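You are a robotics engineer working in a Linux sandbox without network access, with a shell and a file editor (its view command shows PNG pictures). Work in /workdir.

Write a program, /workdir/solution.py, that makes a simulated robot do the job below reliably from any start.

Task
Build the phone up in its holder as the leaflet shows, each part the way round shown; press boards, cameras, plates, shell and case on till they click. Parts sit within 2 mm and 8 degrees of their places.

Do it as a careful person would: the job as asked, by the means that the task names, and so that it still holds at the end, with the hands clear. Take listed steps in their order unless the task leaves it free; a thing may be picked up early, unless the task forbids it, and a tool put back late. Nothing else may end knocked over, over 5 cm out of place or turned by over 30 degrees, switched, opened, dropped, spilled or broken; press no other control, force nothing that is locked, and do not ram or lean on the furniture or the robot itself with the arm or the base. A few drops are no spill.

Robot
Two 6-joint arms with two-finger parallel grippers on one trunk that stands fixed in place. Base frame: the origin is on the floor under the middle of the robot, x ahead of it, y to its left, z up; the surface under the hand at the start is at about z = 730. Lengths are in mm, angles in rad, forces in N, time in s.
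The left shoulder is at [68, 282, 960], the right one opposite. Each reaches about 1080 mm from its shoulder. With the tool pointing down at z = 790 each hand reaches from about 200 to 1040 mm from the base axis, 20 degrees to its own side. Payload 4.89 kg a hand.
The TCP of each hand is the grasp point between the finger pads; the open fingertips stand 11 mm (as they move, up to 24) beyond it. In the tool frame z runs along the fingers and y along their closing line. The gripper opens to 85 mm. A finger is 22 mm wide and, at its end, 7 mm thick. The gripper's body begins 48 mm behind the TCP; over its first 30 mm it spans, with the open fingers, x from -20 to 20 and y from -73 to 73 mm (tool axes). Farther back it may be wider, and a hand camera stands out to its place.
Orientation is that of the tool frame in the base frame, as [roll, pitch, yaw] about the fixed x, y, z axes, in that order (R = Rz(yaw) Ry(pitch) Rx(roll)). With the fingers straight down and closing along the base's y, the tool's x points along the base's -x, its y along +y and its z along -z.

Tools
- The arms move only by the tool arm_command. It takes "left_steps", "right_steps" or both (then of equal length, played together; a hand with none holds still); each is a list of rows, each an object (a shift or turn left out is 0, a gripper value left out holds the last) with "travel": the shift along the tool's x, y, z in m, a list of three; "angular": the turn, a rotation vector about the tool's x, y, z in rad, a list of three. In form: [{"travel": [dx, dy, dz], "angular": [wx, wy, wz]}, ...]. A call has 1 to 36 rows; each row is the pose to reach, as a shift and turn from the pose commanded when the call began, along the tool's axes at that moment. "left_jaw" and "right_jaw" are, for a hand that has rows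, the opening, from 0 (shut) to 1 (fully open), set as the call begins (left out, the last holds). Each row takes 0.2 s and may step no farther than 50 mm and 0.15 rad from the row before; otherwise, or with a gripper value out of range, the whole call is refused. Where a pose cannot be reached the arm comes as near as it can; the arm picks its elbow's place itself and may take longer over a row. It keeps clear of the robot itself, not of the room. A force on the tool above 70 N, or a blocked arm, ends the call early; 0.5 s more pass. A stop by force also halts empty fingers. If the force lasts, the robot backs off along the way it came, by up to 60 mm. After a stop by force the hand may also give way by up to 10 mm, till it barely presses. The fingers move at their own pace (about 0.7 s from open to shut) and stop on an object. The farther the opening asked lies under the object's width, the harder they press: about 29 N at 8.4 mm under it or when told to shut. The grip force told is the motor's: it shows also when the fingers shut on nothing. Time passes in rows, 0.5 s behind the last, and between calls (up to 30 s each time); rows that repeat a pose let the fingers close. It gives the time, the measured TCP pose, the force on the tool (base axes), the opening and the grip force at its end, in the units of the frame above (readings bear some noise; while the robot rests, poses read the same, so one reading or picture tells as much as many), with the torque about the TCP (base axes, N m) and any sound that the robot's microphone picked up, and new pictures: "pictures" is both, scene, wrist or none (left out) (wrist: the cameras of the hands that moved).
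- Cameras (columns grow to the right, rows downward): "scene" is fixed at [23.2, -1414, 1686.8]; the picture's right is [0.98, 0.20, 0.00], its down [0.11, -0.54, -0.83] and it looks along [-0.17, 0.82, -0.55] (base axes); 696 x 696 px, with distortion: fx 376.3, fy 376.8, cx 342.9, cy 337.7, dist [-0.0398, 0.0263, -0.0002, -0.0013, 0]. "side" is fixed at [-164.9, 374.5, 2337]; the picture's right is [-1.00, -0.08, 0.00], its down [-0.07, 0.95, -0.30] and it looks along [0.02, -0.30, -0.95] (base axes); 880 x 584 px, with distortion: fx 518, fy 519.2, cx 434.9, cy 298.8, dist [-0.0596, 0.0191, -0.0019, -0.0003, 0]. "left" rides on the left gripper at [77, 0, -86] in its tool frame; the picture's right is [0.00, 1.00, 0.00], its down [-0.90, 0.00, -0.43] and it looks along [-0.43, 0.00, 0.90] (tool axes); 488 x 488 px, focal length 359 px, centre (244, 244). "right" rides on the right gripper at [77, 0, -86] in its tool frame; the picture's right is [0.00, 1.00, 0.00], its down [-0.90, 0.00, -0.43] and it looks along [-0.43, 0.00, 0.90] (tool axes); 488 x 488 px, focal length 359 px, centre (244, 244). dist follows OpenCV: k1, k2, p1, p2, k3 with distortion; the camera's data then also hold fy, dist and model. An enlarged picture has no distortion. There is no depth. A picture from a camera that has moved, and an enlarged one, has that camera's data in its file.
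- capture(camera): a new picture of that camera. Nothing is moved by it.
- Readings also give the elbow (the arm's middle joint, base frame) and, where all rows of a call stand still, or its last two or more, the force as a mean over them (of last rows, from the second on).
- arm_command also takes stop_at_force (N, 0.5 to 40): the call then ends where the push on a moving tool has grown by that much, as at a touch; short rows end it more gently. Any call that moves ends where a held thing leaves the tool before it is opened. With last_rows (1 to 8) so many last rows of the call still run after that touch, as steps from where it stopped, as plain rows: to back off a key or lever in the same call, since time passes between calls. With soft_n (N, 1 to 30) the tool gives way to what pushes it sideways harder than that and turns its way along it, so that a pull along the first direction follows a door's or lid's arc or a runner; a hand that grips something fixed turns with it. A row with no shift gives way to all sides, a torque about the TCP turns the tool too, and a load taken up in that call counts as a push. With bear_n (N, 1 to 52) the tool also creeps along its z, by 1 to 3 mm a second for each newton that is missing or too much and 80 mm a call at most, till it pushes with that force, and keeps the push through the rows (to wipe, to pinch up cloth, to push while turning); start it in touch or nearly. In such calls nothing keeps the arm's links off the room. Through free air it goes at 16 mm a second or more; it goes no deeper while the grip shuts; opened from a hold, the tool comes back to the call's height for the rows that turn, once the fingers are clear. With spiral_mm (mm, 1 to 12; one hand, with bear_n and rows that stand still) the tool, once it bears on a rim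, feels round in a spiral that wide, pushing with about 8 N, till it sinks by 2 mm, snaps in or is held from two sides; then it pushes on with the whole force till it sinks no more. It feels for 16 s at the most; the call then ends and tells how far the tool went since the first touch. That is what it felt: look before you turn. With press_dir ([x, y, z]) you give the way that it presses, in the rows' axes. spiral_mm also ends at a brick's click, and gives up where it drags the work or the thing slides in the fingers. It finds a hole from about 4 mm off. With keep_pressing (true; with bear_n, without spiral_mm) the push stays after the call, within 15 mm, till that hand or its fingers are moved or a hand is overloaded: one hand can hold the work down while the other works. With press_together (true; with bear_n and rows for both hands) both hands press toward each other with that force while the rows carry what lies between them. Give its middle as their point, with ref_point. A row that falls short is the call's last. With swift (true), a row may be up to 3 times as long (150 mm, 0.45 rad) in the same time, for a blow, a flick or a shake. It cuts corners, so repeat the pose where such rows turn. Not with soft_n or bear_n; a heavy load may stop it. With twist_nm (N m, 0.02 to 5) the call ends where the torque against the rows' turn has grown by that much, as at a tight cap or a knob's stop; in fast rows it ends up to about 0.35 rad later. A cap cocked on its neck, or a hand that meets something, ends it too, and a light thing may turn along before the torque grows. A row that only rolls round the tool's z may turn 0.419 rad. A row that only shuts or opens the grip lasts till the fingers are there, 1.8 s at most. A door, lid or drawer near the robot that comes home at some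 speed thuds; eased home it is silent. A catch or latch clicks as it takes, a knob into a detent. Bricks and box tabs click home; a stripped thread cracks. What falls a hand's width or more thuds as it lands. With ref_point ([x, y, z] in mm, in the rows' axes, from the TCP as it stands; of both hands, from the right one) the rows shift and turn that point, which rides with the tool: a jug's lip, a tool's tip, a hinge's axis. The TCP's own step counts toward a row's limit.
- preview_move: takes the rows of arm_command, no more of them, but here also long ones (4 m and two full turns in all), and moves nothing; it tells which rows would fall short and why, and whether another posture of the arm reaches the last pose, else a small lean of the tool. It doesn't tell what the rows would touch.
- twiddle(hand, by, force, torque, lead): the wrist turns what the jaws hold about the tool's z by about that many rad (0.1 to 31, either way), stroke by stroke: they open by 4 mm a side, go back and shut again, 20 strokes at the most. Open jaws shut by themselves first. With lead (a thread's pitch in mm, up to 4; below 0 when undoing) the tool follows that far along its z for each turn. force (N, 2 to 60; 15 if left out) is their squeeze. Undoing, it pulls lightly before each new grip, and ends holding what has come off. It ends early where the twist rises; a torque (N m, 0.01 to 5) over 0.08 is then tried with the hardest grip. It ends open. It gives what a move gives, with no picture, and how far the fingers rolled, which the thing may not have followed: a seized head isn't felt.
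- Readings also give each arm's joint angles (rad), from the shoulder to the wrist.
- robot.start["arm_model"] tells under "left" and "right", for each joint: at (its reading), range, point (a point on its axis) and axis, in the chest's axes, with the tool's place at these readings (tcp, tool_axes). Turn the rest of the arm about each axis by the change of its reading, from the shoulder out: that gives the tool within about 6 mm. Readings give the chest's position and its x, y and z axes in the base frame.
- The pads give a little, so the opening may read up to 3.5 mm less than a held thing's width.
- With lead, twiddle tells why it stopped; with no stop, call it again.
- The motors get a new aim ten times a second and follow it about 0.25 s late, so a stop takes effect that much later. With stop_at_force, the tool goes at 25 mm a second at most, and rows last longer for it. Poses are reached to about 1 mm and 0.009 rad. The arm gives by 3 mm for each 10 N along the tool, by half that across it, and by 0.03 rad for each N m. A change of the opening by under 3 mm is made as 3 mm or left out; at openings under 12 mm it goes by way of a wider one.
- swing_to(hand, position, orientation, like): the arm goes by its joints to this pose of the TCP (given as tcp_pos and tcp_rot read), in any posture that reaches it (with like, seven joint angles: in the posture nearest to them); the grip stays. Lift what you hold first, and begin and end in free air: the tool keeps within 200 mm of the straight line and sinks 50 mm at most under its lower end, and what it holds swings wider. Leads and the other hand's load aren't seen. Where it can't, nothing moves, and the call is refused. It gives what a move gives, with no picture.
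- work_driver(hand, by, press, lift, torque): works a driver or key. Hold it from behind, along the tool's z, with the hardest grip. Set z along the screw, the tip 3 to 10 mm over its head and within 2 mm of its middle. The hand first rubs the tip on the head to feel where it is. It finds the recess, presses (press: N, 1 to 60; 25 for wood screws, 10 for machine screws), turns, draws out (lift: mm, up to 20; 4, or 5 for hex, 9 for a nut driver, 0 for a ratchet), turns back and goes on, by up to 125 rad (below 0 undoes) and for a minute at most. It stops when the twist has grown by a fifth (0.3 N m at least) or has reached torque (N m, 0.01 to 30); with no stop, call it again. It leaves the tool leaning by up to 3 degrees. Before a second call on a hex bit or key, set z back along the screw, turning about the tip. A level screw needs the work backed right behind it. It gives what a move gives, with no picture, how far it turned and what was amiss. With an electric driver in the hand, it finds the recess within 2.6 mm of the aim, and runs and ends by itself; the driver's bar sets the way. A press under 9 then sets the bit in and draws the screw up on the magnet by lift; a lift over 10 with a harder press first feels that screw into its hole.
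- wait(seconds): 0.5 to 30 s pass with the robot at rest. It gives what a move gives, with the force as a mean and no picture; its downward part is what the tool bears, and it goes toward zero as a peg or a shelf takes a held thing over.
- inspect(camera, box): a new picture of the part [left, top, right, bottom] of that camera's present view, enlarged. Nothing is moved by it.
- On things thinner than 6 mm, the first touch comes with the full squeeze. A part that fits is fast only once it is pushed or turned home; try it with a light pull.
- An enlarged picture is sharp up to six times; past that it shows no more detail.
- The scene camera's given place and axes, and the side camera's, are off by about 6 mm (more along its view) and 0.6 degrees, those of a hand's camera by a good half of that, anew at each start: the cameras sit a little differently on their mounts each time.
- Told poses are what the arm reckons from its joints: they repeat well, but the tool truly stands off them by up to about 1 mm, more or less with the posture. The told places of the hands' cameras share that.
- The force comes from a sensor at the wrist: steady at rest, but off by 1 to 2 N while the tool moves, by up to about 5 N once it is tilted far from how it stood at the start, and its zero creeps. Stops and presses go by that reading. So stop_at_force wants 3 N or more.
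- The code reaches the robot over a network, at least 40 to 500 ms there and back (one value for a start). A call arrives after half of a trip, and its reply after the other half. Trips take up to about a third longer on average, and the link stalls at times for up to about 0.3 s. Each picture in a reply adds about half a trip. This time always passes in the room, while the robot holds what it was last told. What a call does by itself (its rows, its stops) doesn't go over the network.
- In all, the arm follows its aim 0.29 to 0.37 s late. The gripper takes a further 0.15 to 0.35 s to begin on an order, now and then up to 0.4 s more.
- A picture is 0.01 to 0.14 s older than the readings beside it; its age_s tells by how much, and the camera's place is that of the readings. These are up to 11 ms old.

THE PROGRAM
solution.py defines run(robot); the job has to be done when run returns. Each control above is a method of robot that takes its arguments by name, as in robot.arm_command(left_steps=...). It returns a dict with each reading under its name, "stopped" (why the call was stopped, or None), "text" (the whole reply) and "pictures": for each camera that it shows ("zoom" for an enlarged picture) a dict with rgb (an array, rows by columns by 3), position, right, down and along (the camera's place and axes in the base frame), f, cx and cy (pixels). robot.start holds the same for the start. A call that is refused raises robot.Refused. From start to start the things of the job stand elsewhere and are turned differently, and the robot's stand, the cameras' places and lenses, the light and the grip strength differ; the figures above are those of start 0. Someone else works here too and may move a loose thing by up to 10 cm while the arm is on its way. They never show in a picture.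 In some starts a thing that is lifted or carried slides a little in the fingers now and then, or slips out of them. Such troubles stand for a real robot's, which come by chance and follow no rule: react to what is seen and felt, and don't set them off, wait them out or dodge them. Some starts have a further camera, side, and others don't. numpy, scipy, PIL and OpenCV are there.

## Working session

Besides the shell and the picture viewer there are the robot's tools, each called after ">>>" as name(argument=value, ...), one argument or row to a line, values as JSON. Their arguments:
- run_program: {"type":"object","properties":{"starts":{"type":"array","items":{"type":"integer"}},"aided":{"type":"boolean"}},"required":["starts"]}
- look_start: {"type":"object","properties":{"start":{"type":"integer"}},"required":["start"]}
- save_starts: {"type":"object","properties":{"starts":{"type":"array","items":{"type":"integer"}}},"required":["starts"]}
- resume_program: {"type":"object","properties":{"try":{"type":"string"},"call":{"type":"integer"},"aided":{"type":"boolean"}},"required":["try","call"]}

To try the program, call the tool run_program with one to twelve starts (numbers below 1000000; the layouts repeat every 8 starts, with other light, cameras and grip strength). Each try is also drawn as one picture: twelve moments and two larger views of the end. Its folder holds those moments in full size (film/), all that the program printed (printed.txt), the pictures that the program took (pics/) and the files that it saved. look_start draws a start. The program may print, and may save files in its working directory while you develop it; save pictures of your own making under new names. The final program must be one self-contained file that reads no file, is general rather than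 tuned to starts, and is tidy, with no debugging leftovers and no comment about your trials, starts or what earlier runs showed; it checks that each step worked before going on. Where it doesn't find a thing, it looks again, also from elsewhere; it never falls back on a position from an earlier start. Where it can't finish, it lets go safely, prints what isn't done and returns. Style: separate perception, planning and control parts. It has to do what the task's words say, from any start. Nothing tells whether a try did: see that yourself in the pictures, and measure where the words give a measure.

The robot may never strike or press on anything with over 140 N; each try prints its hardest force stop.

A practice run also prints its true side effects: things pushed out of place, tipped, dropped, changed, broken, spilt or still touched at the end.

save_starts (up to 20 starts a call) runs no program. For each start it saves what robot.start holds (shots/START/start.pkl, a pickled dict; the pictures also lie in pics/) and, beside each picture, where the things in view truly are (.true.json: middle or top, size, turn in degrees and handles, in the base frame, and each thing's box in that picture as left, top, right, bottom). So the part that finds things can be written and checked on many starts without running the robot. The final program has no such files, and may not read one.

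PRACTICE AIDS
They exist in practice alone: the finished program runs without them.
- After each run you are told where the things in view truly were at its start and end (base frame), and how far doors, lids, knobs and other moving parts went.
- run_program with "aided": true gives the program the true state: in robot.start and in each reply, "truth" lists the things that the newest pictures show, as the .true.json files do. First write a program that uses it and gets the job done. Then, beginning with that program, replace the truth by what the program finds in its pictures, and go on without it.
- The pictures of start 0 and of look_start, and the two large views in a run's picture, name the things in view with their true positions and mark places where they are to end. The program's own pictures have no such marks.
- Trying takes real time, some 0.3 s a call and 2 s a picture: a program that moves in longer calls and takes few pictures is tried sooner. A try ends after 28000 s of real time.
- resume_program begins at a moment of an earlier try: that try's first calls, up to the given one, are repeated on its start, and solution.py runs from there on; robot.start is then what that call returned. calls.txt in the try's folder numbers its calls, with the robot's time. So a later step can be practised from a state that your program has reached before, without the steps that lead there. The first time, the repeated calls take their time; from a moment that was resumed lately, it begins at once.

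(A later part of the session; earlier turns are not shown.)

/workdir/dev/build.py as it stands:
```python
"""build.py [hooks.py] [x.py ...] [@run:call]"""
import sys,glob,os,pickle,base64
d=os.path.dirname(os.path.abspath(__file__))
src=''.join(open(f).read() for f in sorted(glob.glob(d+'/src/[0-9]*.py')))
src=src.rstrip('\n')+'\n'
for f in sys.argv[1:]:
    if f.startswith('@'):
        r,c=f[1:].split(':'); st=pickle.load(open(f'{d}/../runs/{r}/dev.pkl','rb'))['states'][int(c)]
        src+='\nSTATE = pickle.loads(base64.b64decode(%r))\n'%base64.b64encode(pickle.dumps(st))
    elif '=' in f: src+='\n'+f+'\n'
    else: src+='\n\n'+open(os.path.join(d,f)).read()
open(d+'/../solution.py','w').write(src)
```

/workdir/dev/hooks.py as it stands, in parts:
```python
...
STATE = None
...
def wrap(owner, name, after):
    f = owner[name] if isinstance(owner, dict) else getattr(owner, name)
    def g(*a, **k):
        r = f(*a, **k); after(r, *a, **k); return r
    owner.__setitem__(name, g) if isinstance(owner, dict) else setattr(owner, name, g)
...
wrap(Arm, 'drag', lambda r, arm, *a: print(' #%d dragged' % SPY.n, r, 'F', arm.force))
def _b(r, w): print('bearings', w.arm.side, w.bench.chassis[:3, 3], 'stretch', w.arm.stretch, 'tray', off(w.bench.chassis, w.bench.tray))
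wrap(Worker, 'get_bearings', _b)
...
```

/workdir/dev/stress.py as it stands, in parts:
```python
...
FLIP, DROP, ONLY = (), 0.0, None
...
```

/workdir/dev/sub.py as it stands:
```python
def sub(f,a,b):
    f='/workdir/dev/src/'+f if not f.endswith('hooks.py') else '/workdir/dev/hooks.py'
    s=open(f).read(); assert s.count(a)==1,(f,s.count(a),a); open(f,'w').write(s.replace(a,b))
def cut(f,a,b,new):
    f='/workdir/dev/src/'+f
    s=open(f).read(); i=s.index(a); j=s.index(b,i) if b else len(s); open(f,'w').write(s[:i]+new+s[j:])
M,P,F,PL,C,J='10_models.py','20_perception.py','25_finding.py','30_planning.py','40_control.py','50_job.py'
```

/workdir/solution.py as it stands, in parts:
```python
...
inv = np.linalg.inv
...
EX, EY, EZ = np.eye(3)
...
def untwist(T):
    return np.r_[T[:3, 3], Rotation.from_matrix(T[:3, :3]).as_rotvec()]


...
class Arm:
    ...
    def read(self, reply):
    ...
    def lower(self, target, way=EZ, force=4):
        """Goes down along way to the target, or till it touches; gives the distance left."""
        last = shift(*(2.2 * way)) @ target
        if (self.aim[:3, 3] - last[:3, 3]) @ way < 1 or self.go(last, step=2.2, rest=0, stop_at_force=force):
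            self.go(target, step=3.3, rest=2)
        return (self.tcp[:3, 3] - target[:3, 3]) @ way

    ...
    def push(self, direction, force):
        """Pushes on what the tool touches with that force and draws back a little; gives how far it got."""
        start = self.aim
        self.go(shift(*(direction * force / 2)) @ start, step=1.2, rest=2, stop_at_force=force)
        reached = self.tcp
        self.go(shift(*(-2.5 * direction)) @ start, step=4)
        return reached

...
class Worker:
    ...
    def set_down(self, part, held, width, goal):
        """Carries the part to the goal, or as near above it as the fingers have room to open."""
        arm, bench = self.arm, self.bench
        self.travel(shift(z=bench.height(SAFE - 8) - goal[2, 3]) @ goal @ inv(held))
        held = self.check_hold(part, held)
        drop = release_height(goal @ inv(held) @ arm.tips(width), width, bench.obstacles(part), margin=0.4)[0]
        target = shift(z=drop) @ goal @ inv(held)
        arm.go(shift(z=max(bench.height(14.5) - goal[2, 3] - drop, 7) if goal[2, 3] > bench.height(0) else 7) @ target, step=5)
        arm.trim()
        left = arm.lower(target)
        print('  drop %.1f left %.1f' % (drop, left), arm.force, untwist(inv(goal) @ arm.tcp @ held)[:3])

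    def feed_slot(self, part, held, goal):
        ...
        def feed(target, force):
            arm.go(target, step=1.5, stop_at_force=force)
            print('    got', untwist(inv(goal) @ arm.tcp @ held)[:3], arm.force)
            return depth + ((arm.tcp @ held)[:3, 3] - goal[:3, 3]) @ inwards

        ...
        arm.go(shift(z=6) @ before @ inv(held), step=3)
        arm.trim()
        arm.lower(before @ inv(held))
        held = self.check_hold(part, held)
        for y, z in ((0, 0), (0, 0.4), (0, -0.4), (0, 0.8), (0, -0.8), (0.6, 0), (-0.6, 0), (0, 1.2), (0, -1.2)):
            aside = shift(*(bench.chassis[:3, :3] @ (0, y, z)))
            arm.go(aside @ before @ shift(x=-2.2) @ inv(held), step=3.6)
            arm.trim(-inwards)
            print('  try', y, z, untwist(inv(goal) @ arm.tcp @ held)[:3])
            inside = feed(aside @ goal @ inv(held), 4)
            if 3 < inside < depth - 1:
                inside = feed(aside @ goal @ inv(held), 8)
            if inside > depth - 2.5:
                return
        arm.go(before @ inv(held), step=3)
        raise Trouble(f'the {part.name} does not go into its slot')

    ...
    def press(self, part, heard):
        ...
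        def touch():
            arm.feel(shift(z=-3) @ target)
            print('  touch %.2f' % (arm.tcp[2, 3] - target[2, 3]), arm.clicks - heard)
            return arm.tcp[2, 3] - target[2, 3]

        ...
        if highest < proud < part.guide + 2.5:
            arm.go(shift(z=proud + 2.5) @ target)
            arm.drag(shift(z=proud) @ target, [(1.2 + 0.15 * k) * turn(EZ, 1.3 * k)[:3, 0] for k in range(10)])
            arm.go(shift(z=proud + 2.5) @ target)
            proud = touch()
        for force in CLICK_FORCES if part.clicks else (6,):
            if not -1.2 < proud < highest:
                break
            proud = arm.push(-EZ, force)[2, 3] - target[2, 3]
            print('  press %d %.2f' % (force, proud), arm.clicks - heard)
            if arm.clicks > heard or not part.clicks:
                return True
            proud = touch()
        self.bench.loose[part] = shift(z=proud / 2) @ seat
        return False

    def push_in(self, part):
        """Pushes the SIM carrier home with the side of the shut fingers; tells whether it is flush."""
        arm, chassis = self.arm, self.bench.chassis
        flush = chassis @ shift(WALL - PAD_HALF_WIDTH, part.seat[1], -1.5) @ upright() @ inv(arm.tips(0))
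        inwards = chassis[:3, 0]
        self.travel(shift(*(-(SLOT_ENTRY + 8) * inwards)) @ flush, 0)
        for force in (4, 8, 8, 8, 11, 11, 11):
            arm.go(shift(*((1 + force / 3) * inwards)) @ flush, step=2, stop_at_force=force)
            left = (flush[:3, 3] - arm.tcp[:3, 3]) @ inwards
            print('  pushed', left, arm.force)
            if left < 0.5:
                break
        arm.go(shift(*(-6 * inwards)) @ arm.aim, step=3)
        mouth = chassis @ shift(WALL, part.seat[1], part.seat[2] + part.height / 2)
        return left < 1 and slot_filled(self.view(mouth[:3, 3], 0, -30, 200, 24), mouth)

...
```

```bash
cd /workdir; cp -r dev/src dev/src_036; cat > /tmp/e.py <<'EOF'
import sys; sys.path.insert(0,'dev')
from sub import *
sub(J,"""        left = arm.lower(target)
        print('  drop %.1f left %.1f' % (drop, left), arm.force, untwist(inv(goal) @ arm.tcp @ held)[:3])
""","""        arm.lower(target)
""")
sub(J,"""            print('    got', untwist(inv(goal) @ arm.tcp @ held)[:3], arm.force)
""","")
sub(J,"""            print('  try', y, z, untwist(inv(goal) @ arm.tcp @ held)[:3])
""","")
sub(J,"""            print('  touch %.2f' % (arm.tcp[2, 3] - target[2, 3]), arm.clicks - heard)
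""","")
sub(J,"""            proud = arm.push(-EZ, force)[2, 3] - target[2, 3]
            print('  press %d %.2f' % (force, proud), arm.clicks - heard)
""","""            arm.push(-EZ, force)
""")
sub(J,"""            print('  pushed', left, arm.force)
""","")
sub('hooks.py',"def _b(r, w):","""import sys
def caller(*names):
    fr = sys._getframe(3)
    return fr.f_locals if fr.f_code.co_name in names else None
def _lower(left, arm, *a):
    v = caller('set_down')
    if v: print('  drop %.1f left %.1f' % (v['drop'], left), arm.force, untwist(inv(v['goal']) @ arm.tcp @ v['held'])[:3])
wrap(Arm, 'lower', _lower)
def _feel(r, arm, target, *a):
    v = caller('touch')
    if v: print('  touch %.2f' % (arm.tcp[2, 3] - v['target'][2, 3]))
wrap(Arm, 'feel', _feel)
def _push(r, arm, d, force):
    v = caller('press')
    if v: print('  press %d %.2f' % (force, r[2, 3] - v['target'][2, 3]), arm.clicks - v['heard'])
wrap(Arm, 'push', _push)
def _go(r, arm, *a, **k):
    v = caller('feed', 'push_in')
    if v and 'stop_at_force' in k:
        if 'flush' in v: print('  pushed %.2f' % ((v['flush'][:3, 3] - arm.tcp[:3, 3]) @ v['inwards']), arm.force)
        else: print('    got', untwist(inv(v['goal']) @ arm.tcp @ v['held'])[:3], arm.force)
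wrap(Arm, 'go', _go)
def _b(r, w):""")
EOF
python3 /tmp/e.py; cat dev/stress.py; python3 dev/build.py hooks.py; grep -c "def experiment\|STATE = pickle\|FLIP=\|DROP=" solution.py; python3 -c "import ast;ast.parse(open('solution.py').read())"
```

```text
import random
FLIP, DROP, ONLY = (), 0.0, None
RND = None
def rnd():
    global RND
    RND = RND or random.Random(int(SPY.start['left_tcp_pos'][0] * 10) + globals().get('SEED', 0)); return RND
def flip(w, part):
    b = w.bench; w.survey()
    for _ in range(4):
        T = w.locate(part); O = b.obstacles(part)
        plan = plan_handling(part, T, b.clearings(part, [turn(a, s * (np.pi - TIPPING)) for a in (EX, EY) for s in (1, -1)]), O, 6, b.reachable)
        done = plan is not None
        plan = plan or plan_handling(part, T, b.clearings(part, [np.eye(4)]), O, 6, b.reachable)
        _p(plan, b, part, T)
        if plan is None: return
        try:
            held = w.pick(part, T, plan.grasp); w.arm.go(shift(z=6) @ w.arm.aim, step=2, rest=0); w.set_down(part, held, plan.grasp.width, plan.goal)
            b.loose[part] = placed(b.chassis, np.r_[plan.goal[:2, 3], b.height(MAT)]) if done else plan.goal
        except Trouble as t: print('flip:', t); done = False
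        w.let_go(plan.grasp.width)
        if done: return print('-- flipped')
_fit2 = Worker.fit
COUNT = {}
def fit2(w, part):
    global PART
    PART = None
    try:
        if part.name in FLIP: print('== flip', part.name); flip(w, part)
        PART = part; _fit2(w, part)
    except Trouble as t:
        print('GAVE UP', t); w.fitted.append(part); w.bench.loose.pop(part, None); w.withdraw()
Worker.fit = fit2
PART = None
_play = Arm.play
def play(arm, poses, jaw=None, **o):
    if PART and len(arm.load) and len(poses) > 9 and not o and not COUNT.get(PART) and (ONLY is None or PART.name in ONLY) and norm(poses[-1][:2, 3] - arm.aim[:2, 3]) > 30 and rnd().random() < DROP:
        COUNT[PART] = 1; k = rnd().randint(1, len(poses) - 5); width = arm.opening
        if _play(arm, poses[:k]):
            _play(arm, poses[k:k + 3], width + 6); _play(arm, [arm.aim] * 3, width - 6); arm.stopped = 'injected drop'
            print('  DROP at', apply(inv(WORKERS[arm.side].bench.chassis) @ arm.tcp, arm.load.mean(0)).round())
        return False
    return _play(arm, poses, jaw, **o)
Arm.play = play
OFFSET = 0.0
_sd = Worker.set_down
def sd(w, part, held, width, goal):
    if PART and OFFSET and np.allclose(goal, w.bench.seat(part)) and not COUNT.get((PART, 'o')) and rnd().random() < OFFSET:
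        COUNT[PART, 'o'] = 1; a, r = rnd().uniform(0, 6.28), rnd().uniform(1.0, 2.2)
        print('  OFFSET %.1f %.1f' % (r * np.cos(a), r * np.sin(a))); goal = shift(r * np.cos(a), r * np.sin(a), 1.0) @ goal
    return _sd(w, part, held, width, goal)
Worker.set_down = sd
0
```

>>> run_program(
  starts=[60,61,62,63,64,65,66,67,68,69,70,71],
)

```text
start 60: the program ran to its end; ended at 1102 s after 645 calls; force stops 0; side effects: none; picture: runs/037_start60/film.png
truly, at the start (base frame, mm): vibration motor middle [440.0, 140.0, 743.0], turned -90.0 degrees; earpiece middle [595.0, 258.0, 736.0], turned -86.0 degrees; loudspeaker middle [461.0, 239.0, 736.0], turned -93.0 degrees; lithium battery middle [630.0, -165.0, 743.0], turned -90.0 degrees; sim carrier middle [620.0, -252.0, 740.0], turned -85.0 degrees; main board middle [530.0, 195.0, 741.0], turned -90.0 degrees; board shield middle [616.0, 216.0, 738.0], turned -79.0 degrees; large camera middle [440.0, 195.0, 744.0], turned -90.0 degrees; small camera middle [617.0, 140.0, 743.0], turned -95.0 degrees; charging board middle [582.0, 159.0, 735.0], turned -64.0 degrees; antenna plate middle [531.0, 239.0, 738.0], turned -100.0 degrees; rear shell middle [440.0, -200.0, 743.0], turned -90.0 degrees; bumper case middle [535.0, -200.0, 745.0], turned -90.0 degrees; precision driver middle [626.0, 351.0, 795.0], turned -90.0 degrees; precision driver middle [662.0, 351.0, 795.0], turned -90.0 degrees; precision driver middle [626.0, 387.0, 795.0], turned -90.0 degrees
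truly, at the end (base frame, mm): vibration motor middle [599.0, 29.0, 756.0], turned -90.0 degrees; earpiece middle [581.0, 57.0, 756.0], turned -90.0 degrees; loudspeaker middle [592.0, -51.0, 756.0], turned -90.0 degrees; lithium battery middle [580.0, -8.0, 756.0], turned -90.0 degrees; sim carrier middle [563.0, 39.0, 753.0], turned -90.0 degrees; main board middle [573.0, 39.0, 757.0], turned -89.0 degrees; board shield middle [573.0, 39.0, 760.0], turned -90.0 degrees; large camera middle [599.0, 54.0, 757.0], turned -91.0 degrees; small camera middle [599.0, 40.0, 756.0], turned -88.0 degrees; charging board middle [567.0, -50.0, 755.0], turned -90.0 degrees; antenna plate middle [580.0, -50.0, 760.0], turned -90.0 degrees; rear shell middle [580.0, 0.0, 759.0], turned -90.0 degrees; bumper case middle [580.0, 0.0, 758.0], turned -90.0 degrees; precision driver middle [626.0, 387.0, 795.0], turned -90.0 degrees; precision driver middle [626.0, 423.0, 795.0], turned -90.0 degrees; precision driver middle [626.0, 351.0, 795.0], turned -90.0 degrees
                                                                                                                                                                                                                                                                                                                                                                                                                                                                                                                                                                                                                                                                                                                                                                                                                                                                                                                                                                                                                                                                                                                                                                                                                                                                                                                                                                               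                                                                                                                                                                                                                                                                                                                                                                                                                                                                                                                                                                                                                                                                                                                                                                                                                                                                                                                                                                                                                                                                                                                                                                                                                   .

start 61: the program ran to its end; ended at 12458 s after 5920 calls; force stops 0; side effects: none; picture: runs/037_start61/film.png
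truly, at the start (base frame, mm): earpiece middle [607.0, 250.0, 738.0], turned -61.0 degrees; loudspeaker middle [475.0, 192.0, 736.0], turned -97.0 degrees; lithium battery middle [630.0, -165.0, 743.0], turned -90.0 degrees; sim carrier middle [630.0, -250.0, 741.0], turned -90.0 degrees; main board middle [530.0, 177.0, 739.0], turned -91.0 degrees; board shield middle [620.0, 179.0, 738.0], turned -94.0 degrees; large camera middle [440.0, 195.0, 744.0], turned -90.0 degrees; charging board middle [620.0, 140.0, 742.0], turned -90.0 degrees; antenna plate middle [530.0, 255.0, 741.0], turned -90.0 degrees; rear shell middle [440.0, -200.0, 743.0], turned -90.0 degrees; bumper case middle [535.0, -200.0, 745.0], turned -90.0 degrees; precision driver middle [662.0, 351.0, 795.0], turned -90.0 degrees; precision driver middle [626.0, 351.0, 795.0], turned -90.0 degrees; precision driver middle [662.0, 387.0, 795.0], turned -90.0 degrees; precision driver middle [626.0, 387.0, 795.0], turned -90.0 degrees; precision driver middle [662.0, 423.0, 795.0], turned -90.0 degrees
truly, at the end (base frame, mm): earpiece middle [580.0, 58.0, 756.0], turned -90.0 degrees; loudspeaker middle [592.0, -50.0, 756.0], turned -90.0 degrees; lithium battery middle [580.0, -7.0, 756.0], turned -90.0 degrees; sim carrier middle [445.0, 0.0, 737.0], turned 90.0 degrees; main board middle [573.0, 39.0, 757.0], turned -90.0 degrees; board shield middle [573.0, 39.0, 760.0], turned -90.0 degrees; large camera middle [599.0, 54.0, 757.0], turned -90.0 degrees; charging board middle [567.0, -50.0, 755.0], turned -90.0 degrees; antenna plate middle [580.0, -50.0, 760.0], turned -89.0 degrees; rear shell middle [580.0, 0.0, 759.0], turned -90.0 degrees; bumper case middle [535.0, -200.0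, 745.0], turned -90.0 degrees; precision driver middle [626.0, 387.0, 795.0], turned -90.0 degrees; precision driver middle [626.0, 423.0, 795.0], turned -90.0 degrees; precision driver middle [626.0, 351.0, 795.0], turned -90.0 degrees; precision driver middle [626.0, 459.0, 795.0], turned -90.0 degrees; spare bit middle [548.0, 392.0, 748.0], turned -90.0 degrees
                                                                                                                                                                                                                                                                                                                                                                                                                                                                                                                                                                                                                                                                                                                                                                                                                                                                                                                                                                                                                                                                                                                                                                                                                                                                                                                                                                                                                                                                                                                                                                                                                                                                                                                                                                                                                                                                                                                                                                                                                                                                                                               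                                                                                                                                                                                                                                                                                                                                                                                                                                                                                   .

start 62: the program ran to its end; ended at 1156 s after 599 calls; force stops 0; side effects: none; picture: runs/037_start62/film.png
truly, at the start (base frame, mm): earpiece middle [622.0, 241.0, 736.0], turned 91.0 degrees; loudspeaker middle [445.0, 238.0, 736.0], turned -91.0 degrees; lithium battery middle [630.0, -165.0, 743.0], turned -90.0 degrees; sim carrier middle [632.0, -249.0, 741.0], turned -95.0 degrees; main board middle [540.0, 194.0, 741.0], turned -91.0 degrees; board shield middle [613.0, 195.0, 741.0], turned -91.0 degrees; small camera middle [530.0, 140.0, 743.0], turned -90.0 degrees; charging board middle [620.0, 140.0, 742.0], turned -90.0 degrees; antenna plate middle [530.0, 255.0, 741.0], turned -90.0 degrees; rear shell middle [440.0, -200.0, 743.0], turned -90.0 degrees; bumper case middle [528.0, -204.0, 745.0], turned -86.0 degrees; precision driver middle [626.0, 351.0, 795.0], turned -90.0 degrees; precision driver middle [662.0, 351.0, 795.0], turned -90.0 degrees; precision driver middle [626.0, 387.0, 795.0], turned -90.0 degrees; precision driver middle [662.0, 387.0, 795.0], turned -90.0 degrees; precision driver middle [626.0, 423.0, 795.0], turned -90.0 degrees
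truly, at the end (base frame, mm): earpiece middle [580.0, 58.0, 756.0], turned -90.0 degrees; loudspeaker middle [592.0, -50.0, 756.0], turned -90.0 degrees; lithium battery middle [581.0, -7.0, 756.0], turned -90.0 degrees; main board middle [573.0, 39.0, 757.0], turned -90.0 degrees; board shield middle [573.0, 39.0, 760.0], turned -90.0 degrees; small camera middle [599.0, 40.0, 756.0], turned -91.0 degrees; charging board middle [567.0, -50.0, 755.0], turned -90.0 degrees; antenna plate middle [580.0, -50.0, 760.0], turned -89.0 degrees; rear shell middle [580.0, 0.0, 759.0], turned -90.0 degrees; bumper case middle [580.0, 0.0, 758.0], turned -90.0 degrees; precision driver middle [626.0, 387.0, 795.0], turned -90.0 degrees; precision driver middle [626.0, 423.0, 795.0], turned -90.0 degrees; precision driver middle [626.0, 351.0, 795.0], turned -90.0 degrees; precision driver middle [626.0, 459.0, 795.0], turned -90.0 degrees; spare bit middle [548.0, 392.0, 748.0], turned -90.0 degrees; bit ring middle [435.0, 405.0, 741.0], turned -90.0 degrees
                                                                                                                                                                                                                                                                                                                                                                                                                                                                                                                                                                                                                                                                                                                                                                                                                                                                                                                                                                                                                                                                                                                                                                                                                                                                                                                                                                                 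                                                                                                                                                                                                                                                                                                                                                                                                                                                                                                                                                                                                                                                                                                                                                                                                                                                                                                                                                                                                                                                                                                                                                                                                                 .

start 63: the program ran to its end; ended at 11100 s after 5204 calls; force stops 0; side effects: none; picture: runs/037_start63/film.png
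truly, at the start (base frame, mm): earpiece middle [631.0, 241.0, 736.0], turned -119.0 degrees; loudspeaker middle [477.0, 224.0, 736.0], turned -88.0 degrees; lithium battery middle [630.0, -165.0, 743.0], turned -90.0 degrees; sim carrier middle [636.0, -251.0, 741.0], turned -93.0 degrees; main board middle [529.0, 195.0, 741.0], turned -88.0 degrees; board shield middle [618.0, 197.0, 741.0], turned -87.0 degrees; large camera middle [440.0, 195.0, 744.0], turned -90.0 degrees; small camera middle [530.0, 140.0, 743.0], turned -90.0 degrees; charging board middle [578.0, 149.0, 735.0], turned -80.0 degrees; antenna plate middle [530.0, 255.0, 741.0], turned -90.0 degrees; rear shell middle [440.0, -200.0, 743.0], turned -90.0 degrees; bumper case middle [541.0, -203.0, 745.0], turned -93.0 degrees; precision driver middle [626.0, 351.0, 795.0], turned -90.0 degrees; precision driver middle [662.0, 351.0, 795.0], turned -90.0 degrees; precision driver middle [626.0, 387.0, 795.0], turned -90.0 degrees; precision driver middle [662.0, 387.0, 795.0], turned -90.0 degrees
truly, at the end (base frame, mm): earpiece middle [580.0, 57.0, 756.0], turned -90.0 degrees; loudspeaker middle [592.0, -51.0, 756.0], turned -89.0 degrees; lithium battery middle [580.0, -8.0, 756.0], turned -90.0 degrees; sim carrier middle [445.0, 1.0, 737.0], turned 90.0 degrees; main board middle [573.0, 39.0, 757.0], turned -90.0 degrees; board shield middle [573.0, 39.0, 760.0], turned -89.0 degrees; large camera middle [599.0, 54.0, 757.0], turned -90.0 degrees; small camera middle [599.0, 40.0, 756.0], turned -91.0 degrees; charging board middle [567.0, -51.0, 755.0], turned -90.0 degrees; antenna plate middle [580.0, -51.0, 760.0], turned -89.0 degrees; rear shell middle [580.0, 0.0, 759.0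], turned -90.0 degrees; bumper case middle [541.0, -203.0, 745.0], turned -93.0 degrees; precision driver middle [626.0, 387.0, 795.0], turned -90.0 degrees; precision driver middle [626.0, 423.0, 795.0], turned -90.0 degrees; precision driver middle [626.0, 351.0, 795.0], turned -90.0 degrees; precision driver middle [626.0, 459.0, 795.0], turned -90.0 degrees
                                                                                                                                                                                                                                                                                                                                                                                                                                                                                                                                                                                                                                                                                                                                                                                                                                                                                                                                                                                                                                                                                                                                                                                                                                                                                                                                                                                                                                                                                                                                                                                                                                                                                                                                                                                                                                                                                                                                                                                                                                                                                                                   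                                                                                                                                                                                                                                                                                                                                                                                                                                                                               .

start 64: the program ran to its end; ended at 1325 s after 737 calls; force stops 0; side effects: none; picture: runs/037_start64/film.png
truly, at the start (base frame, mm): earpiece middle [583.0, 247.0, 736.0], turned -97.0 degrees; loudspeaker middle [481.0, 217.0, 736.0], turned -92.0 degrees; lithium battery middle [630.0, -165.0, 743.0], turned -90.0 degrees; sim carrier middle [630.0, -250.0, 741.0], turned -90.0 degrees; main board middle [530.0, 195.0, 741.0], turned -90.0 degrees; board shield middle [602.0, 197.0, 739.0], turned -95.0 degrees; small camera middle [530.0, 140.0, 743.0], turned -90.0 degrees; charging board middle [606.0, 156.0, 739.0], turned -92.0 degrees; antenna plate middle [530.0, 255.0, 741.0], turned -90.0 degrees; rear shell middle [440.0, -200.0, 743.0], turned -90.0 degrees; bumper case middle [536.0, -212.0, 745.0], turned -96.0 degrees; precision driver middle [626.0, 351.0, 795.0], turned -90.0 degrees; precision driver middle [662.0, 351.0, 795.0], turned -90.0 degrees; precision driver middle [626.0, 387.0, 795.0], turned -90.0 degrees; precision driver middle [662.0, 387.0, 795.0], turned -90.0 degrees; precision driver middle [626.0, 423.0, 795.0], turned -90.0 degrees
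truly, at the end (base frame, mm): earpiece middle [580.0, 58.0, 756.0], turned -90.0 degrees; loudspeaker middle [592.0, -51.0, 756.0], turned -90.0 degrees; lithium battery middle [579.0, -7.0, 756.0], turned -90.0 degrees; sim carrier middle [563.0, 39.0, 753.0], turned -90.0 degrees; main board middle [573.0, 39.0, 757.0], turned -90.0 degrees; board shield middle [573.0, 39.0, 760.0], turned -90.0 degrees; small camera middle [598.0, 40.0, 756.0], turned -90.0 degrees; charging board middle [566.0, -50.0, 755.0], turned -90.0 degrees; antenna plate middle [580.0, -51.0, 760.0], turned -90.0 degrees; rear shell middle [580.0, 0.0, 759.0], turned -90.0 degrees; bumper case middle [580.0, 0.0, 758.0], turned -90.0 degrees; precision driver middle [626.0, 387.0, 795.0], turned -90.0 degrees; precision driver middle [626.0, 423.0, 795.0], turned -90.0 degrees; precision driver middle [626.0, 351.0, 795.0], turned -90.0 degrees; precision driver middle [626.0, 459.0, 795.0], turned -90.0 degrees; precision driver middle [662.0, 387.0, 795.0], turned -90.0 degrees
                                                                                                                                                                                                                                                                                                                                                                                                                                                                                                                                                                                                                                                                                                                                                                                                                                                                                                                                                                                                                                                                                                                                                                                                                                                                                                                                                                        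                                                                                                                                                                                                                                                                                                                                                                                                                                                                                                                                                                                                                                                                                                                                                                                                                                                                                                                                                                                                                                                                                                                                                                                                                          .

start 65: the program ran to its end; ended at 1076 s after 641 calls; force stops 0; side effects: none; picture: runs/037_start65/film.png
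truly, at the start (base frame, mm): earpiece middle [579.0, 247.0, 736.0], turned -91.0 degrees; loudspeaker middle [476.0, 223.0, 736.0], turned -93.0 degrees; lithium battery middle [633.0, -168.0, 743.0], turned -86.0 degrees; sim carrier middle [618.0, -241.0, 738.0], turned -76.0 degrees; main board middle [530.0, 210.0, 740.0], turned -89.0 degrees; board shield middle [594.0, 203.0, 738.0], turned -105.0 degrees; large camera middle [440.0, 195.0, 744.0], turned -90.0 degrees; small camera middle [530.0, 140.0, 743.0], turned -90.0 degrees; charging board middle [621.0, 156.0, 739.0], turned -90.0 degrees; antenna plate middle [530.0, 255.0, 741.0], turned -90.0 degrees; rear shell middle [440.0, -200.0, 743.0], turned -90.0 degrees; bumper case middle [535.0, -200.0, 745.0], turned -90.0 degrees; precision driver middle [662.0, 351.0, 795.0], turned -90.0 degrees; precision driver middle [626.0, 351.0, 795.0], turned -90.0 degrees; precision driver middle [662.0, 387.0, 795.0], turned -90.0 degrees; precision driver middle [626.0, 387.0, 795.0], turned -90.0 degrees
truly, at the end (base frame, mm): earpiece middle [580.0, 57.0, 756.0], turned -90.0 degrees; loudspeaker middle [592.0, -50.0, 756.0], turned -90.0 degrees; lithium battery middle [580.0, -8.0, 756.0], turned -90.0 degrees; sim carrier middle [563.0, 39.0, 753.0], turned -90.0 degrees; main board middle [573.0, 39.0, 757.0], turned -90.0 degrees; board shield middle [573.0, 39.0, 760.0], turned -90.0 degrees; large camera middle [599.0, 54.0, 757.0], turned -90.0 degrees; small camera middle [599.0, 40.0, 756.0], turned -89.0 degrees; charging board middle [567.0, -50.0, 755.0], turned -90.0 degrees; antenna plate middle [580.0, -50.0, 760.0], turned -91.0 degrees; rear shell middle [580.0, 0.0,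 759.0], turned -90.0 degrees; bumper case middle [580.0, 0.0, 758.0], turned -90.0 degrees; precision driver middle [626.0, 387.0, 795.0], turned -90.0 degrees; precision driver middle [626.0, 423.0, 795.0], turned -90.0 degrees; precision driver middle [626.0, 351.0, 795.0], turned -90.0 degrees; precision driver middle [626.0, 459.0, 795.0], turned -90.0 degrees
                                                                                                                                                                                                                                                                                                                                                                                                                                                                                                                                                                                                                                                                                                                                                                                                                                                                                                                                                                                                                                                                                                                                                                                                                                                                                                                                                                                                                                                                                                                                                                                                                                                                                                                                                                                                                                                                                                                                                                                                                                                                                                                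                                                                                                                                                                                                                                                                                                                                                                                                                                                                                  .

start 66: the program ran to its end; ended at 1045 s after 579 calls; force stops 0; side effects: none; picture: runs/037_start66/film.png
truly, at the start (base frame, mm): vibration motor middle [440.0, 140.0, 743.0], turned -90.0 degrees; earpiece middle [585.0, 151.0, 736.0], turned -110.0 degrees; loudspeaker middle [480.0, 189.0, 736.0], turned -81.0 degrees; lithium battery middle [630.0, -165.0, 743.0], turned -90.0 degrees; sim carrier middle [634.0, -238.0, 737.0], turned -104.0 degrees; main board middle [549.0, 197.0, 740.0], turned -84.0 degrees; board shield middle [620.0, 195.0, 741.0], turned -90.0 degrees; large camera middle [440.0, 195.0, 744.0], turned -90.0 degrees; small camera middle [530.0, 140.0, 743.0], turned -90.0 degrees; charging board middle [620.0, 140.0, 742.0], turned -90.0 degrees; antenna plate middle [549.0, 255.0, 741.0], turned -90.0 degrees; rear shell middle [440.0, -200.0, 743.0], turned -90.0 degrees; bumper case middle [535.0, -200.0, 745.0], turned -90.0 degrees; precision driver middle [626.0, 351.0, 795.0], turned -90.0 degrees; precision driver middle [626.0, 387.0, 795.0], turned -90.0 degrees; precision driver middle [662.0, 351.0, 795.0], turned -90.0 degrees
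truly, at the end (base frame, mm): vibration motor middle [599.0, 30.0, 756.0], turned -90.0 degrees; earpiece middle [580.0, 57.0, 756.0], turned -90.0 degrees; loudspeaker middle [592.0, -50.0, 756.0], turned -90.0 degrees; lithium battery middle [580.0, -8.0, 756.0], turned -90.0 degrees; main board middle [573.0, 39.0, 757.0], turned -90.0 degrees; board shield middle [573.0, 39.0, 760.0], turned -90.0 degrees; large camera middle [599.0, 54.0, 757.0], turned -90.0 degrees; small camera middle [599.0, 40.0, 756.0], turned -90.0 degrees; charging board middle [567.0, -51.0, 755.0], turned -90.0 degrees; antenna plate middle [580.0, -51.0, 760.0], turned -90.0 degrees; rear shell middle [580.0, 0.0, 759.0], turned -90.0 degrees; bumper case middle [580.0, 0.0, 758.0], turned -90.0 degrees; precision driver middle [626.0, 387.0, 795.0], turned -90.0 degrees; precision driver middle [626.0, 423.0, 795.0], turned -90.0 degrees; precision driver middle [626.0, 351.0, 795.0], turned -90.0 degrees; precision driver middle [626.0, 459.0, 795.0], turned -90.0 degrees
                                                                                                                                                                                                                                                                                                                                                                                                                                                                                                                                                                                                                                                                                                                                                                                                                                                                                                                                                                                                                                                                                                                                                                                                                                                                                                                                                                         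                                                                                                                                                                                                                                                                                                                                                                                                                                                                                                                                                                                                                                                                                                                                                                                                                                                                                                                                                                                                                                                                                                                                                                                                                         .

start 67: the program ran to its end; ended at 1178 s after 597 calls; force stops 0; side effects: none; picture: runs/037_start67/film.png
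truly, at the start (base frame, mm): earpiece middle [620.0, 255.0, 743.0], turned -90.0 degrees; loudspeaker middle [434.0, 238.0, 736.0], turned -90.0 degrees; lithium battery middle [630.0, -165.0, 743.0], turned -90.0 degrees; sim carrier middle [632.0, -238.0, 737.0], turned -99.0 degrees; main board middle [530.0, 195.0, 741.0], turned -90.0 degrees; board shield middle [619.0, 206.0, 740.0], turned -86.0 degrees; large camera middle [440.0, 195.0, 744.0], turned -90.0 degrees; small camera middle [530.0, 140.0, 743.0], turned -90.0 degrees; charging board middle [579.0, 166.0, 735.0], turned -93.0 degrees; antenna plate middle [565.0, 255.0, 738.0], turned -90.0 degrees; rear shell middle [440.0, -200.0, 743.0], turned -90.0 degrees; bumper case middle [535.0, -200.0, 745.0], turned -90.0 degrees; precision driver middle [626.0, 351.0, 795.0], turned -90.0 degrees; precision driver middle [662.0, 351.0, 795.0], turned -90.0 degrees; precision driver middle [626.0, 387.0, 795.0], turned -90.0 degrees; precision driver middle [662.0, 387.0, 795.0], turned -90.0 degrees
truly, at the end (base frame, mm): earpiece middle [581.0, 58.0, 756.0], turned -90.0 degrees; loudspeaker middle [592.0, -50.0, 756.0], turned -90.0 degrees; lithium battery middle [580.0, -7.0, 756.0], turned -90.0 degrees; sim carrier middle [563.0, 39.0, 753.0], turned -90.0 degrees; main board middle [573.0, 39.0, 757.0], turned -90.0 degrees; board shield middle [573.0, 39.0, 760.0], turned -90.0 degrees; large camera middle [599.0, 54.0, 757.0], turned -90.0 degrees; small camera middle [599.0, 40.0, 756.0], turned -89.0 degrees; charging board middle [567.0, -51.0, 755.0], turned -90.0 degrees; antenna plate middle [580.0, -51.0, 760.0], turned -90.0 degrees; rear shell middle [580.0, 0.0, 759.0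], turned -90.0 degrees; bumper case middle [580.0, 0.0, 758.0], turned -90.0 degrees; precision driver middle [626.0, 387.0, 795.0], turned -90.0 degrees; precision driver middle [626.0, 423.0, 795.0], turned -90.0 degrees; precision driver middle [626.0, 351.0, 795.0], turned -90.0 degrees; precision driver middle [626.0, 459.0, 795.0], turned -90.0 degrees
                                                                                                                                                                                                                                                                                                                                                                                                                                                                                                                                                                                                                                                                                                                                                                                                                                                                                                                                                                                                                                                                                                                                                                                                                                                                                                                                                                                                                                                                                                                                                                                                                                                                                                                                                                                                                                                                                                                                                                                                                                                                                                                      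                                                                                                                                                                                                                                                                                                                                                                                                                                                                            .

start 68: the program ran to its end; ended at 1088 s after 628 calls; force stops 0; side effects: none; picture: runs/037_start68/film.png
truly, at the start (base frame, mm): vibration motor middle [440.0, 140.0, 743.0], turned -90.0 degrees; earpiece middle [595.0, 258.0, 736.0], turned -86.0 degrees; loudspeaker middle [461.0, 239.0, 736.0], turned -93.0 degrees; lithium battery middle [630.0, -165.0, 743.0], turned -90.0 degrees; sim carrier middle [620.0, -252.0, 740.0], turned -85.0 degrees; main board middle [530.0, 195.0, 741.0], turned -90.0 degrees; board shield middle [616.0, 216.0, 738.0], turned -79.0 degrees; large camera middle [440.0, 195.0, 744.0], turned -90.0 degrees; small camera middle [617.0, 140.0, 743.0], turned -95.0 degrees; charging board middle [582.0, 159.0, 735.0], turned -64.0 degrees; antenna plate middle [531.0, 239.0, 738.0], turned -100.0 degrees; rear shell middle [440.0, -200.0, 743.0], turned -90.0 degrees; bumper case middle [535.0, -200.0, 745.0], turned -90.0 degrees; precision driver middle [626.0, 351.0, 795.0], turned -90.0 degrees; precision driver middle [626.0, 387.0, 795.0], turned -90.0 degrees; precision driver middle [662.0, 351.0, 795.0], turned -90.0 degrees
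truly, at the end (base frame, mm): vibration motor middle [599.0, 29.0, 756.0], turned -90.0 degrees; earpiece middle [580.0, 57.0, 756.0], turned -90.0 degrees; loudspeaker middle [593.0, -51.0, 756.0], turned -90.0 degrees; lithium battery middle [581.0, -8.0, 756.0], turned -90.0 degrees; main board middle [573.0, 39.0, 757.0], turned -90.0 degrees; board shield middle [573.0, 39.0, 760.0], turned -90.0 degrees; large camera middle [599.0, 54.0, 757.0], turned -91.0 degrees; small camera middle [599.0, 40.0, 756.0], turned -91.0 degrees; charging board middle [567.0, -51.0, 755.0], turned -91.0 degrees; antenna plate middle [580.0, -51.0, 760.0], turned -90.0 degrees; rear shell middle [580.0, 0.0, 759.0], turned -90.0 degrees; bumper case middle [580.0, 0.0, 758.0], turned -90.0 degrees; precision driver middle [626.0, 387.0, 795.0], turned -90.0 degrees; precision driver middle [626.0, 423.0, 795.0], turned -90.0 degrees; precision driver middle [626.0, 351.0, 795.0], turned -90.0 degrees; precision driver middle [626.0, 459.0, 795.0], turned -90.0 degrees
                                                                                                                                                                                                                                                                                                                                                                                                                                                                                                                                                                                                                                                                                                                                                                                                                                                                                                                                                                                                                                                                                                                                                                                                                                                                                                                                                                         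                                                                                                                                                                                                                                                                                                                                                                                                                                                                                                                                                                                                                                                                                                                                                                                                                                                                                                                                                                                                                                                                                                                                                                                                                         .

start 69: the program ran to its end; ended at 1059 s after 591 calls; force stops 0; side effects: none; picture: runs/037_start69/film.png
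truly, at the start (base frame, mm): earpiece middle [607.0, 250.0, 738.0], turned -61.0 degrees; loudspeaker middle [475.0, 192.0, 736.0], turned -97.0 degrees; lithium battery middle [630.0, -165.0, 743.0], turned -90.0 degrees; sim carrier middle [630.0, -250.0, 741.0], turned -90.0 degrees; main board middle [530.0, 177.0, 739.0], turned -91.0 degrees; board shield middle [620.0, 179.0, 738.0], turned -94.0 degrees; charging board middle [620.0, 140.0, 742.0], turned -90.0 degrees; antenna plate middle [530.0, 255.0, 741.0], turned -90.0 degrees; rear shell middle [440.0, -200.0, 743.0], turned -90.0 degrees; bumper case middle [535.0, -200.0, 745.0], turned -90.0 degrees; precision driver middle [662.0, 351.0, 795.0], turned -90.0 degrees; precision driver middle [662.0, 387.0, 795.0], turned -90.0 degrees; precision driver middle [626.0, 351.0, 795.0], turned -90.0 degrees; precision driver middle [626.0, 387.0, 795.0], turned -90.0 degrees; precision driver middle [662.0, 423.0, 795.0], turned -90.0 degrees; precision driver middle [626.0, 423.0, 795.0], turned -90.0 degrees
truly, at the end (base frame, mm): earpiece middle [581.0, 57.0, 756.0], turned -89.0 degrees; loudspeaker middle [592.0, -51.0, 756.0], turned -90.0 degrees; lithium battery middle [580.0, -8.0, 756.0], turned -90.0 degrees; sim carrier middle [563.0, 39.0, 753.0], turned -90.0 degrees; main board middle [573.0, 39.0, 757.0], turned -90.0 degrees; board shield middle [573.0, 39.0, 760.0], turned -90.0 degrees; charging board middle [567.0, -51.0, 755.0], turned -90.0 degrees; antenna plate middle [580.0, -51.0, 760.0], turned -89.0 degrees; rear shell middle [580.0, 0.0, 759.0], turned -90.0 degrees; bumper case middle [580.0, 0.0, 758.0], turned -90.0 degrees; precision driver middle [626.0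, 387.0, 795.0], turned -90.0 degrees; precision driver middle [626.0, 423.0, 795.0], turned -90.0 degrees; precision driver middle [626.0, 351.0, 795.0], turned -90.0 degrees; precision driver middle [626.0, 459.0, 795.0], turned -90.0 degrees; bit ring middle [435.0, 405.0, 741.0], turned -90.0 degrees; precision driver middle [662.0, 387.0, 795.0], turned -90.0 degrees
                                                                                                                                                                                                                                                                                                                                                                                                                                                                                                                                                                                                                                                                                                                                                                                                                                                                                                                                                                                                                                                                                                                                                                                                                                                                                                                                                                                                                                                                                                                                                                                                                                                                                                                                                                                                                                                                                                                                                                                                                                                                                                         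                                                                                                                                                                                                                                                                                                                                                                                                                                                                                         .

start 70: the program ran to its end; ended at 1017 s after 620 calls; force stops 0; side effects: none; picture: runs/037_start70/film.png
truly, at the start (base frame, mm): earpiece middle [622.0, 241.0, 736.0], turned 91.0 degrees; loudspeaker middle [445.0, 238.0, 736.0], turned -91.0 degrees; lithium battery middle [630.0, -165.0, 743.0], turned -90.0 degrees; sim carrier middle [632.0, -249.0, 741.0], turned -95.0 degrees; main board middle [540.0, 194.0, 741.0], turned -91.0 degrees; board shield middle [613.0, 195.0, 741.0], turned -91.0 degrees; large camera middle [440.0, 195.0, 744.0], turned -90.0 degrees; small camera middle [530.0, 140.0, 743.0], turned -90.0 degrees; charging board middle [620.0, 140.0, 742.0], turned -90.0 degrees; antenna plate middle [530.0, 255.0, 741.0], turned -90.0 degrees; rear shell middle [440.0, -200.0, 743.0], turned -90.0 degrees; bumper case middle [528.0, -204.0, 745.0], turned -86.0 degrees; precision driver middle [662.0, 387.0, 795.0], turned -90.0 degrees; precision driver middle [662.0, 351.0, 795.0], turned -90.0 degrees; precision driver middle [626.0, 387.0, 795.0], turned -90.0 degrees; precision driver middle [626.0, 351.0, 795.0], turned -90.0 degrees
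truly, at the end (base frame, mm): earpiece middle [581.0, 58.0, 756.0], turned -90.0 degrees; loudspeaker middle [592.0, -50.0, 756.0], turned -90.0 degrees; lithium battery middle [581.0, -8.0, 756.0], turned -90.0 degrees; main board middle [573.0, 39.0, 757.0], turned -90.0 degrees; board shield middle [573.0, 39.0, 760.0], turned -90.0 degrees; large camera middle [599.0, 54.0, 757.0], turned -90.0 degrees; small camera middle [599.0, 40.0, 756.0], turned -91.0 degrees; charging board middle [567.0, -50.0, 755.0], turned -91.0 degrees; antenna plate middle [580.0, -50.0, 760.0], turned -88.0 degrees; rear shell middle [580.0, 0.0, 759.0], turned -90.0 degrees; bumper case middle [580.0, 0.0, 758.0], turned -90.0 degrees; precision driver middle [626.0, 387.0, 795.0], turned -90.0 degrees; precision driver middle [626.0, 423.0, 795.0], turned -90.0 degrees; precision driver middle [626.0, 351.0, 795.0], turned -90.0 degrees; precision driver middle [626.0, 459.0, 795.0], turned -90.0 degrees; bit ring middle [435.0, 405.0, 741.0], turned -90.0 degrees
                                                                                                                                                                                                                                                                                                                                                                                                                                                                                                                                                                                                                                                                                                                                                                                                                                                                                                                                                                                                                                                                                                                                                                                                                                                                                                                                                                               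                                                                                                                                                                                                                                                                                                                                                                                                                                                                                                                                                                                                                                                                                                                                                                                                                                                                                                                                                                                                                                                                                                                                                                                                                   .

start 71: the program ran to its end; ended at 1310 s after 723 calls; force stops 0; side effects: none; picture: runs/037_start71/film.png
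truly, at the start (base frame, mm): earpiece middle [631.0, 241.0, 736.0], turned -119.0 degrees; loudspeaker middle [477.0, 224.0, 736.0], turned -88.0 degrees; lithium battery middle [630.0, -165.0, 743.0], turned -90.0 degrees; sim carrier middle [636.0, -251.0, 741.0], turned -93.0 degrees; main board middle [529.0, 195.0, 741.0], turned -88.0 degrees; board shield middle [618.0, 197.0, 741.0], turned -87.0 degrees; large camera middle [440.0, 195.0, 744.0], turned -90.0 degrees; small camera middle [530.0, 140.0, 743.0], turned -90.0 degrees; charging board middle [578.0, 149.0, 735.0], turned -80.0 degrees; antenna plate middle [530.0, 255.0, 741.0], turned -90.0 degrees; rear shell middle [440.0, -200.0, 743.0], turned -90.0 degrees; bumper case middle [541.0, -203.0, 745.0], turned -93.0 degrees; precision driver middle [626.0, 351.0, 795.0], turned -90.0 degrees; precision driver middle [662.0, 351.0, 795.0], turned -90.0 degrees; precision driver middle [626.0, 387.0, 795.0], turned -90.0 degrees; precision driver middle [662.0, 387.0, 795.0], turned -90.0 degrees
truly, at the end (base frame, mm): earpiece middle [581.0, 57.0, 756.0], turned -89.0 degrees; loudspeaker middle [592.0, -51.0, 756.0], turned -89.0 degrees; lithium battery middle [581.0, -8.0, 756.0], turned -90.0 degrees; sim carrier middle [563.0, 39.0, 753.0], turned -90.0 degrees; main board middle [573.0, 39.0, 757.0], turned -90.0 degrees; board shield middle [573.0, 39.0, 760.0], turned -90.0 degrees; large camera middle [599.0, 54.0, 757.0], turned -90.0 degrees; small camera middle [599.0, 40.0, 756.0], turned -91.0 degrees; charging board middle [567.0, -51.0, 755.0], turned -91.0 degrees; antenna plate middle [580.0, -51.0, 760.0], turned -89.0 degrees; rear shell middle [580.0, 0.0,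 759.0], turned -90.0 degrees; bumper case middle [580.0, 0.0, 758.0], turned -90.0 degrees; precision driver middle [626.0, 387.0, 795.0], turned -90.0 degrees; precision driver middle [626.0, 423.0, 795.0], turned -90.0 degrees; precision driver middle [626.0, 351.0, 795.0], turned -90.0 degrees; precision driver middle [626.0, 459.0, 795.0], turned -90.0 degrees
                                                                                                                                                                                                                                                                                                                                                                                                                                                                                                                                                                                                                                                                                                                                                                                                                                                                                                                                                                                                                                                                                                                                                                                                                                                                                                                                                                                                                                                                                                                                                                                                                                                                                                                                                                                                                                                                                                                                                                                                                                                                                                                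                                                                                                                                                                                                                                                                                                                                                                                                                                                                                  .
```

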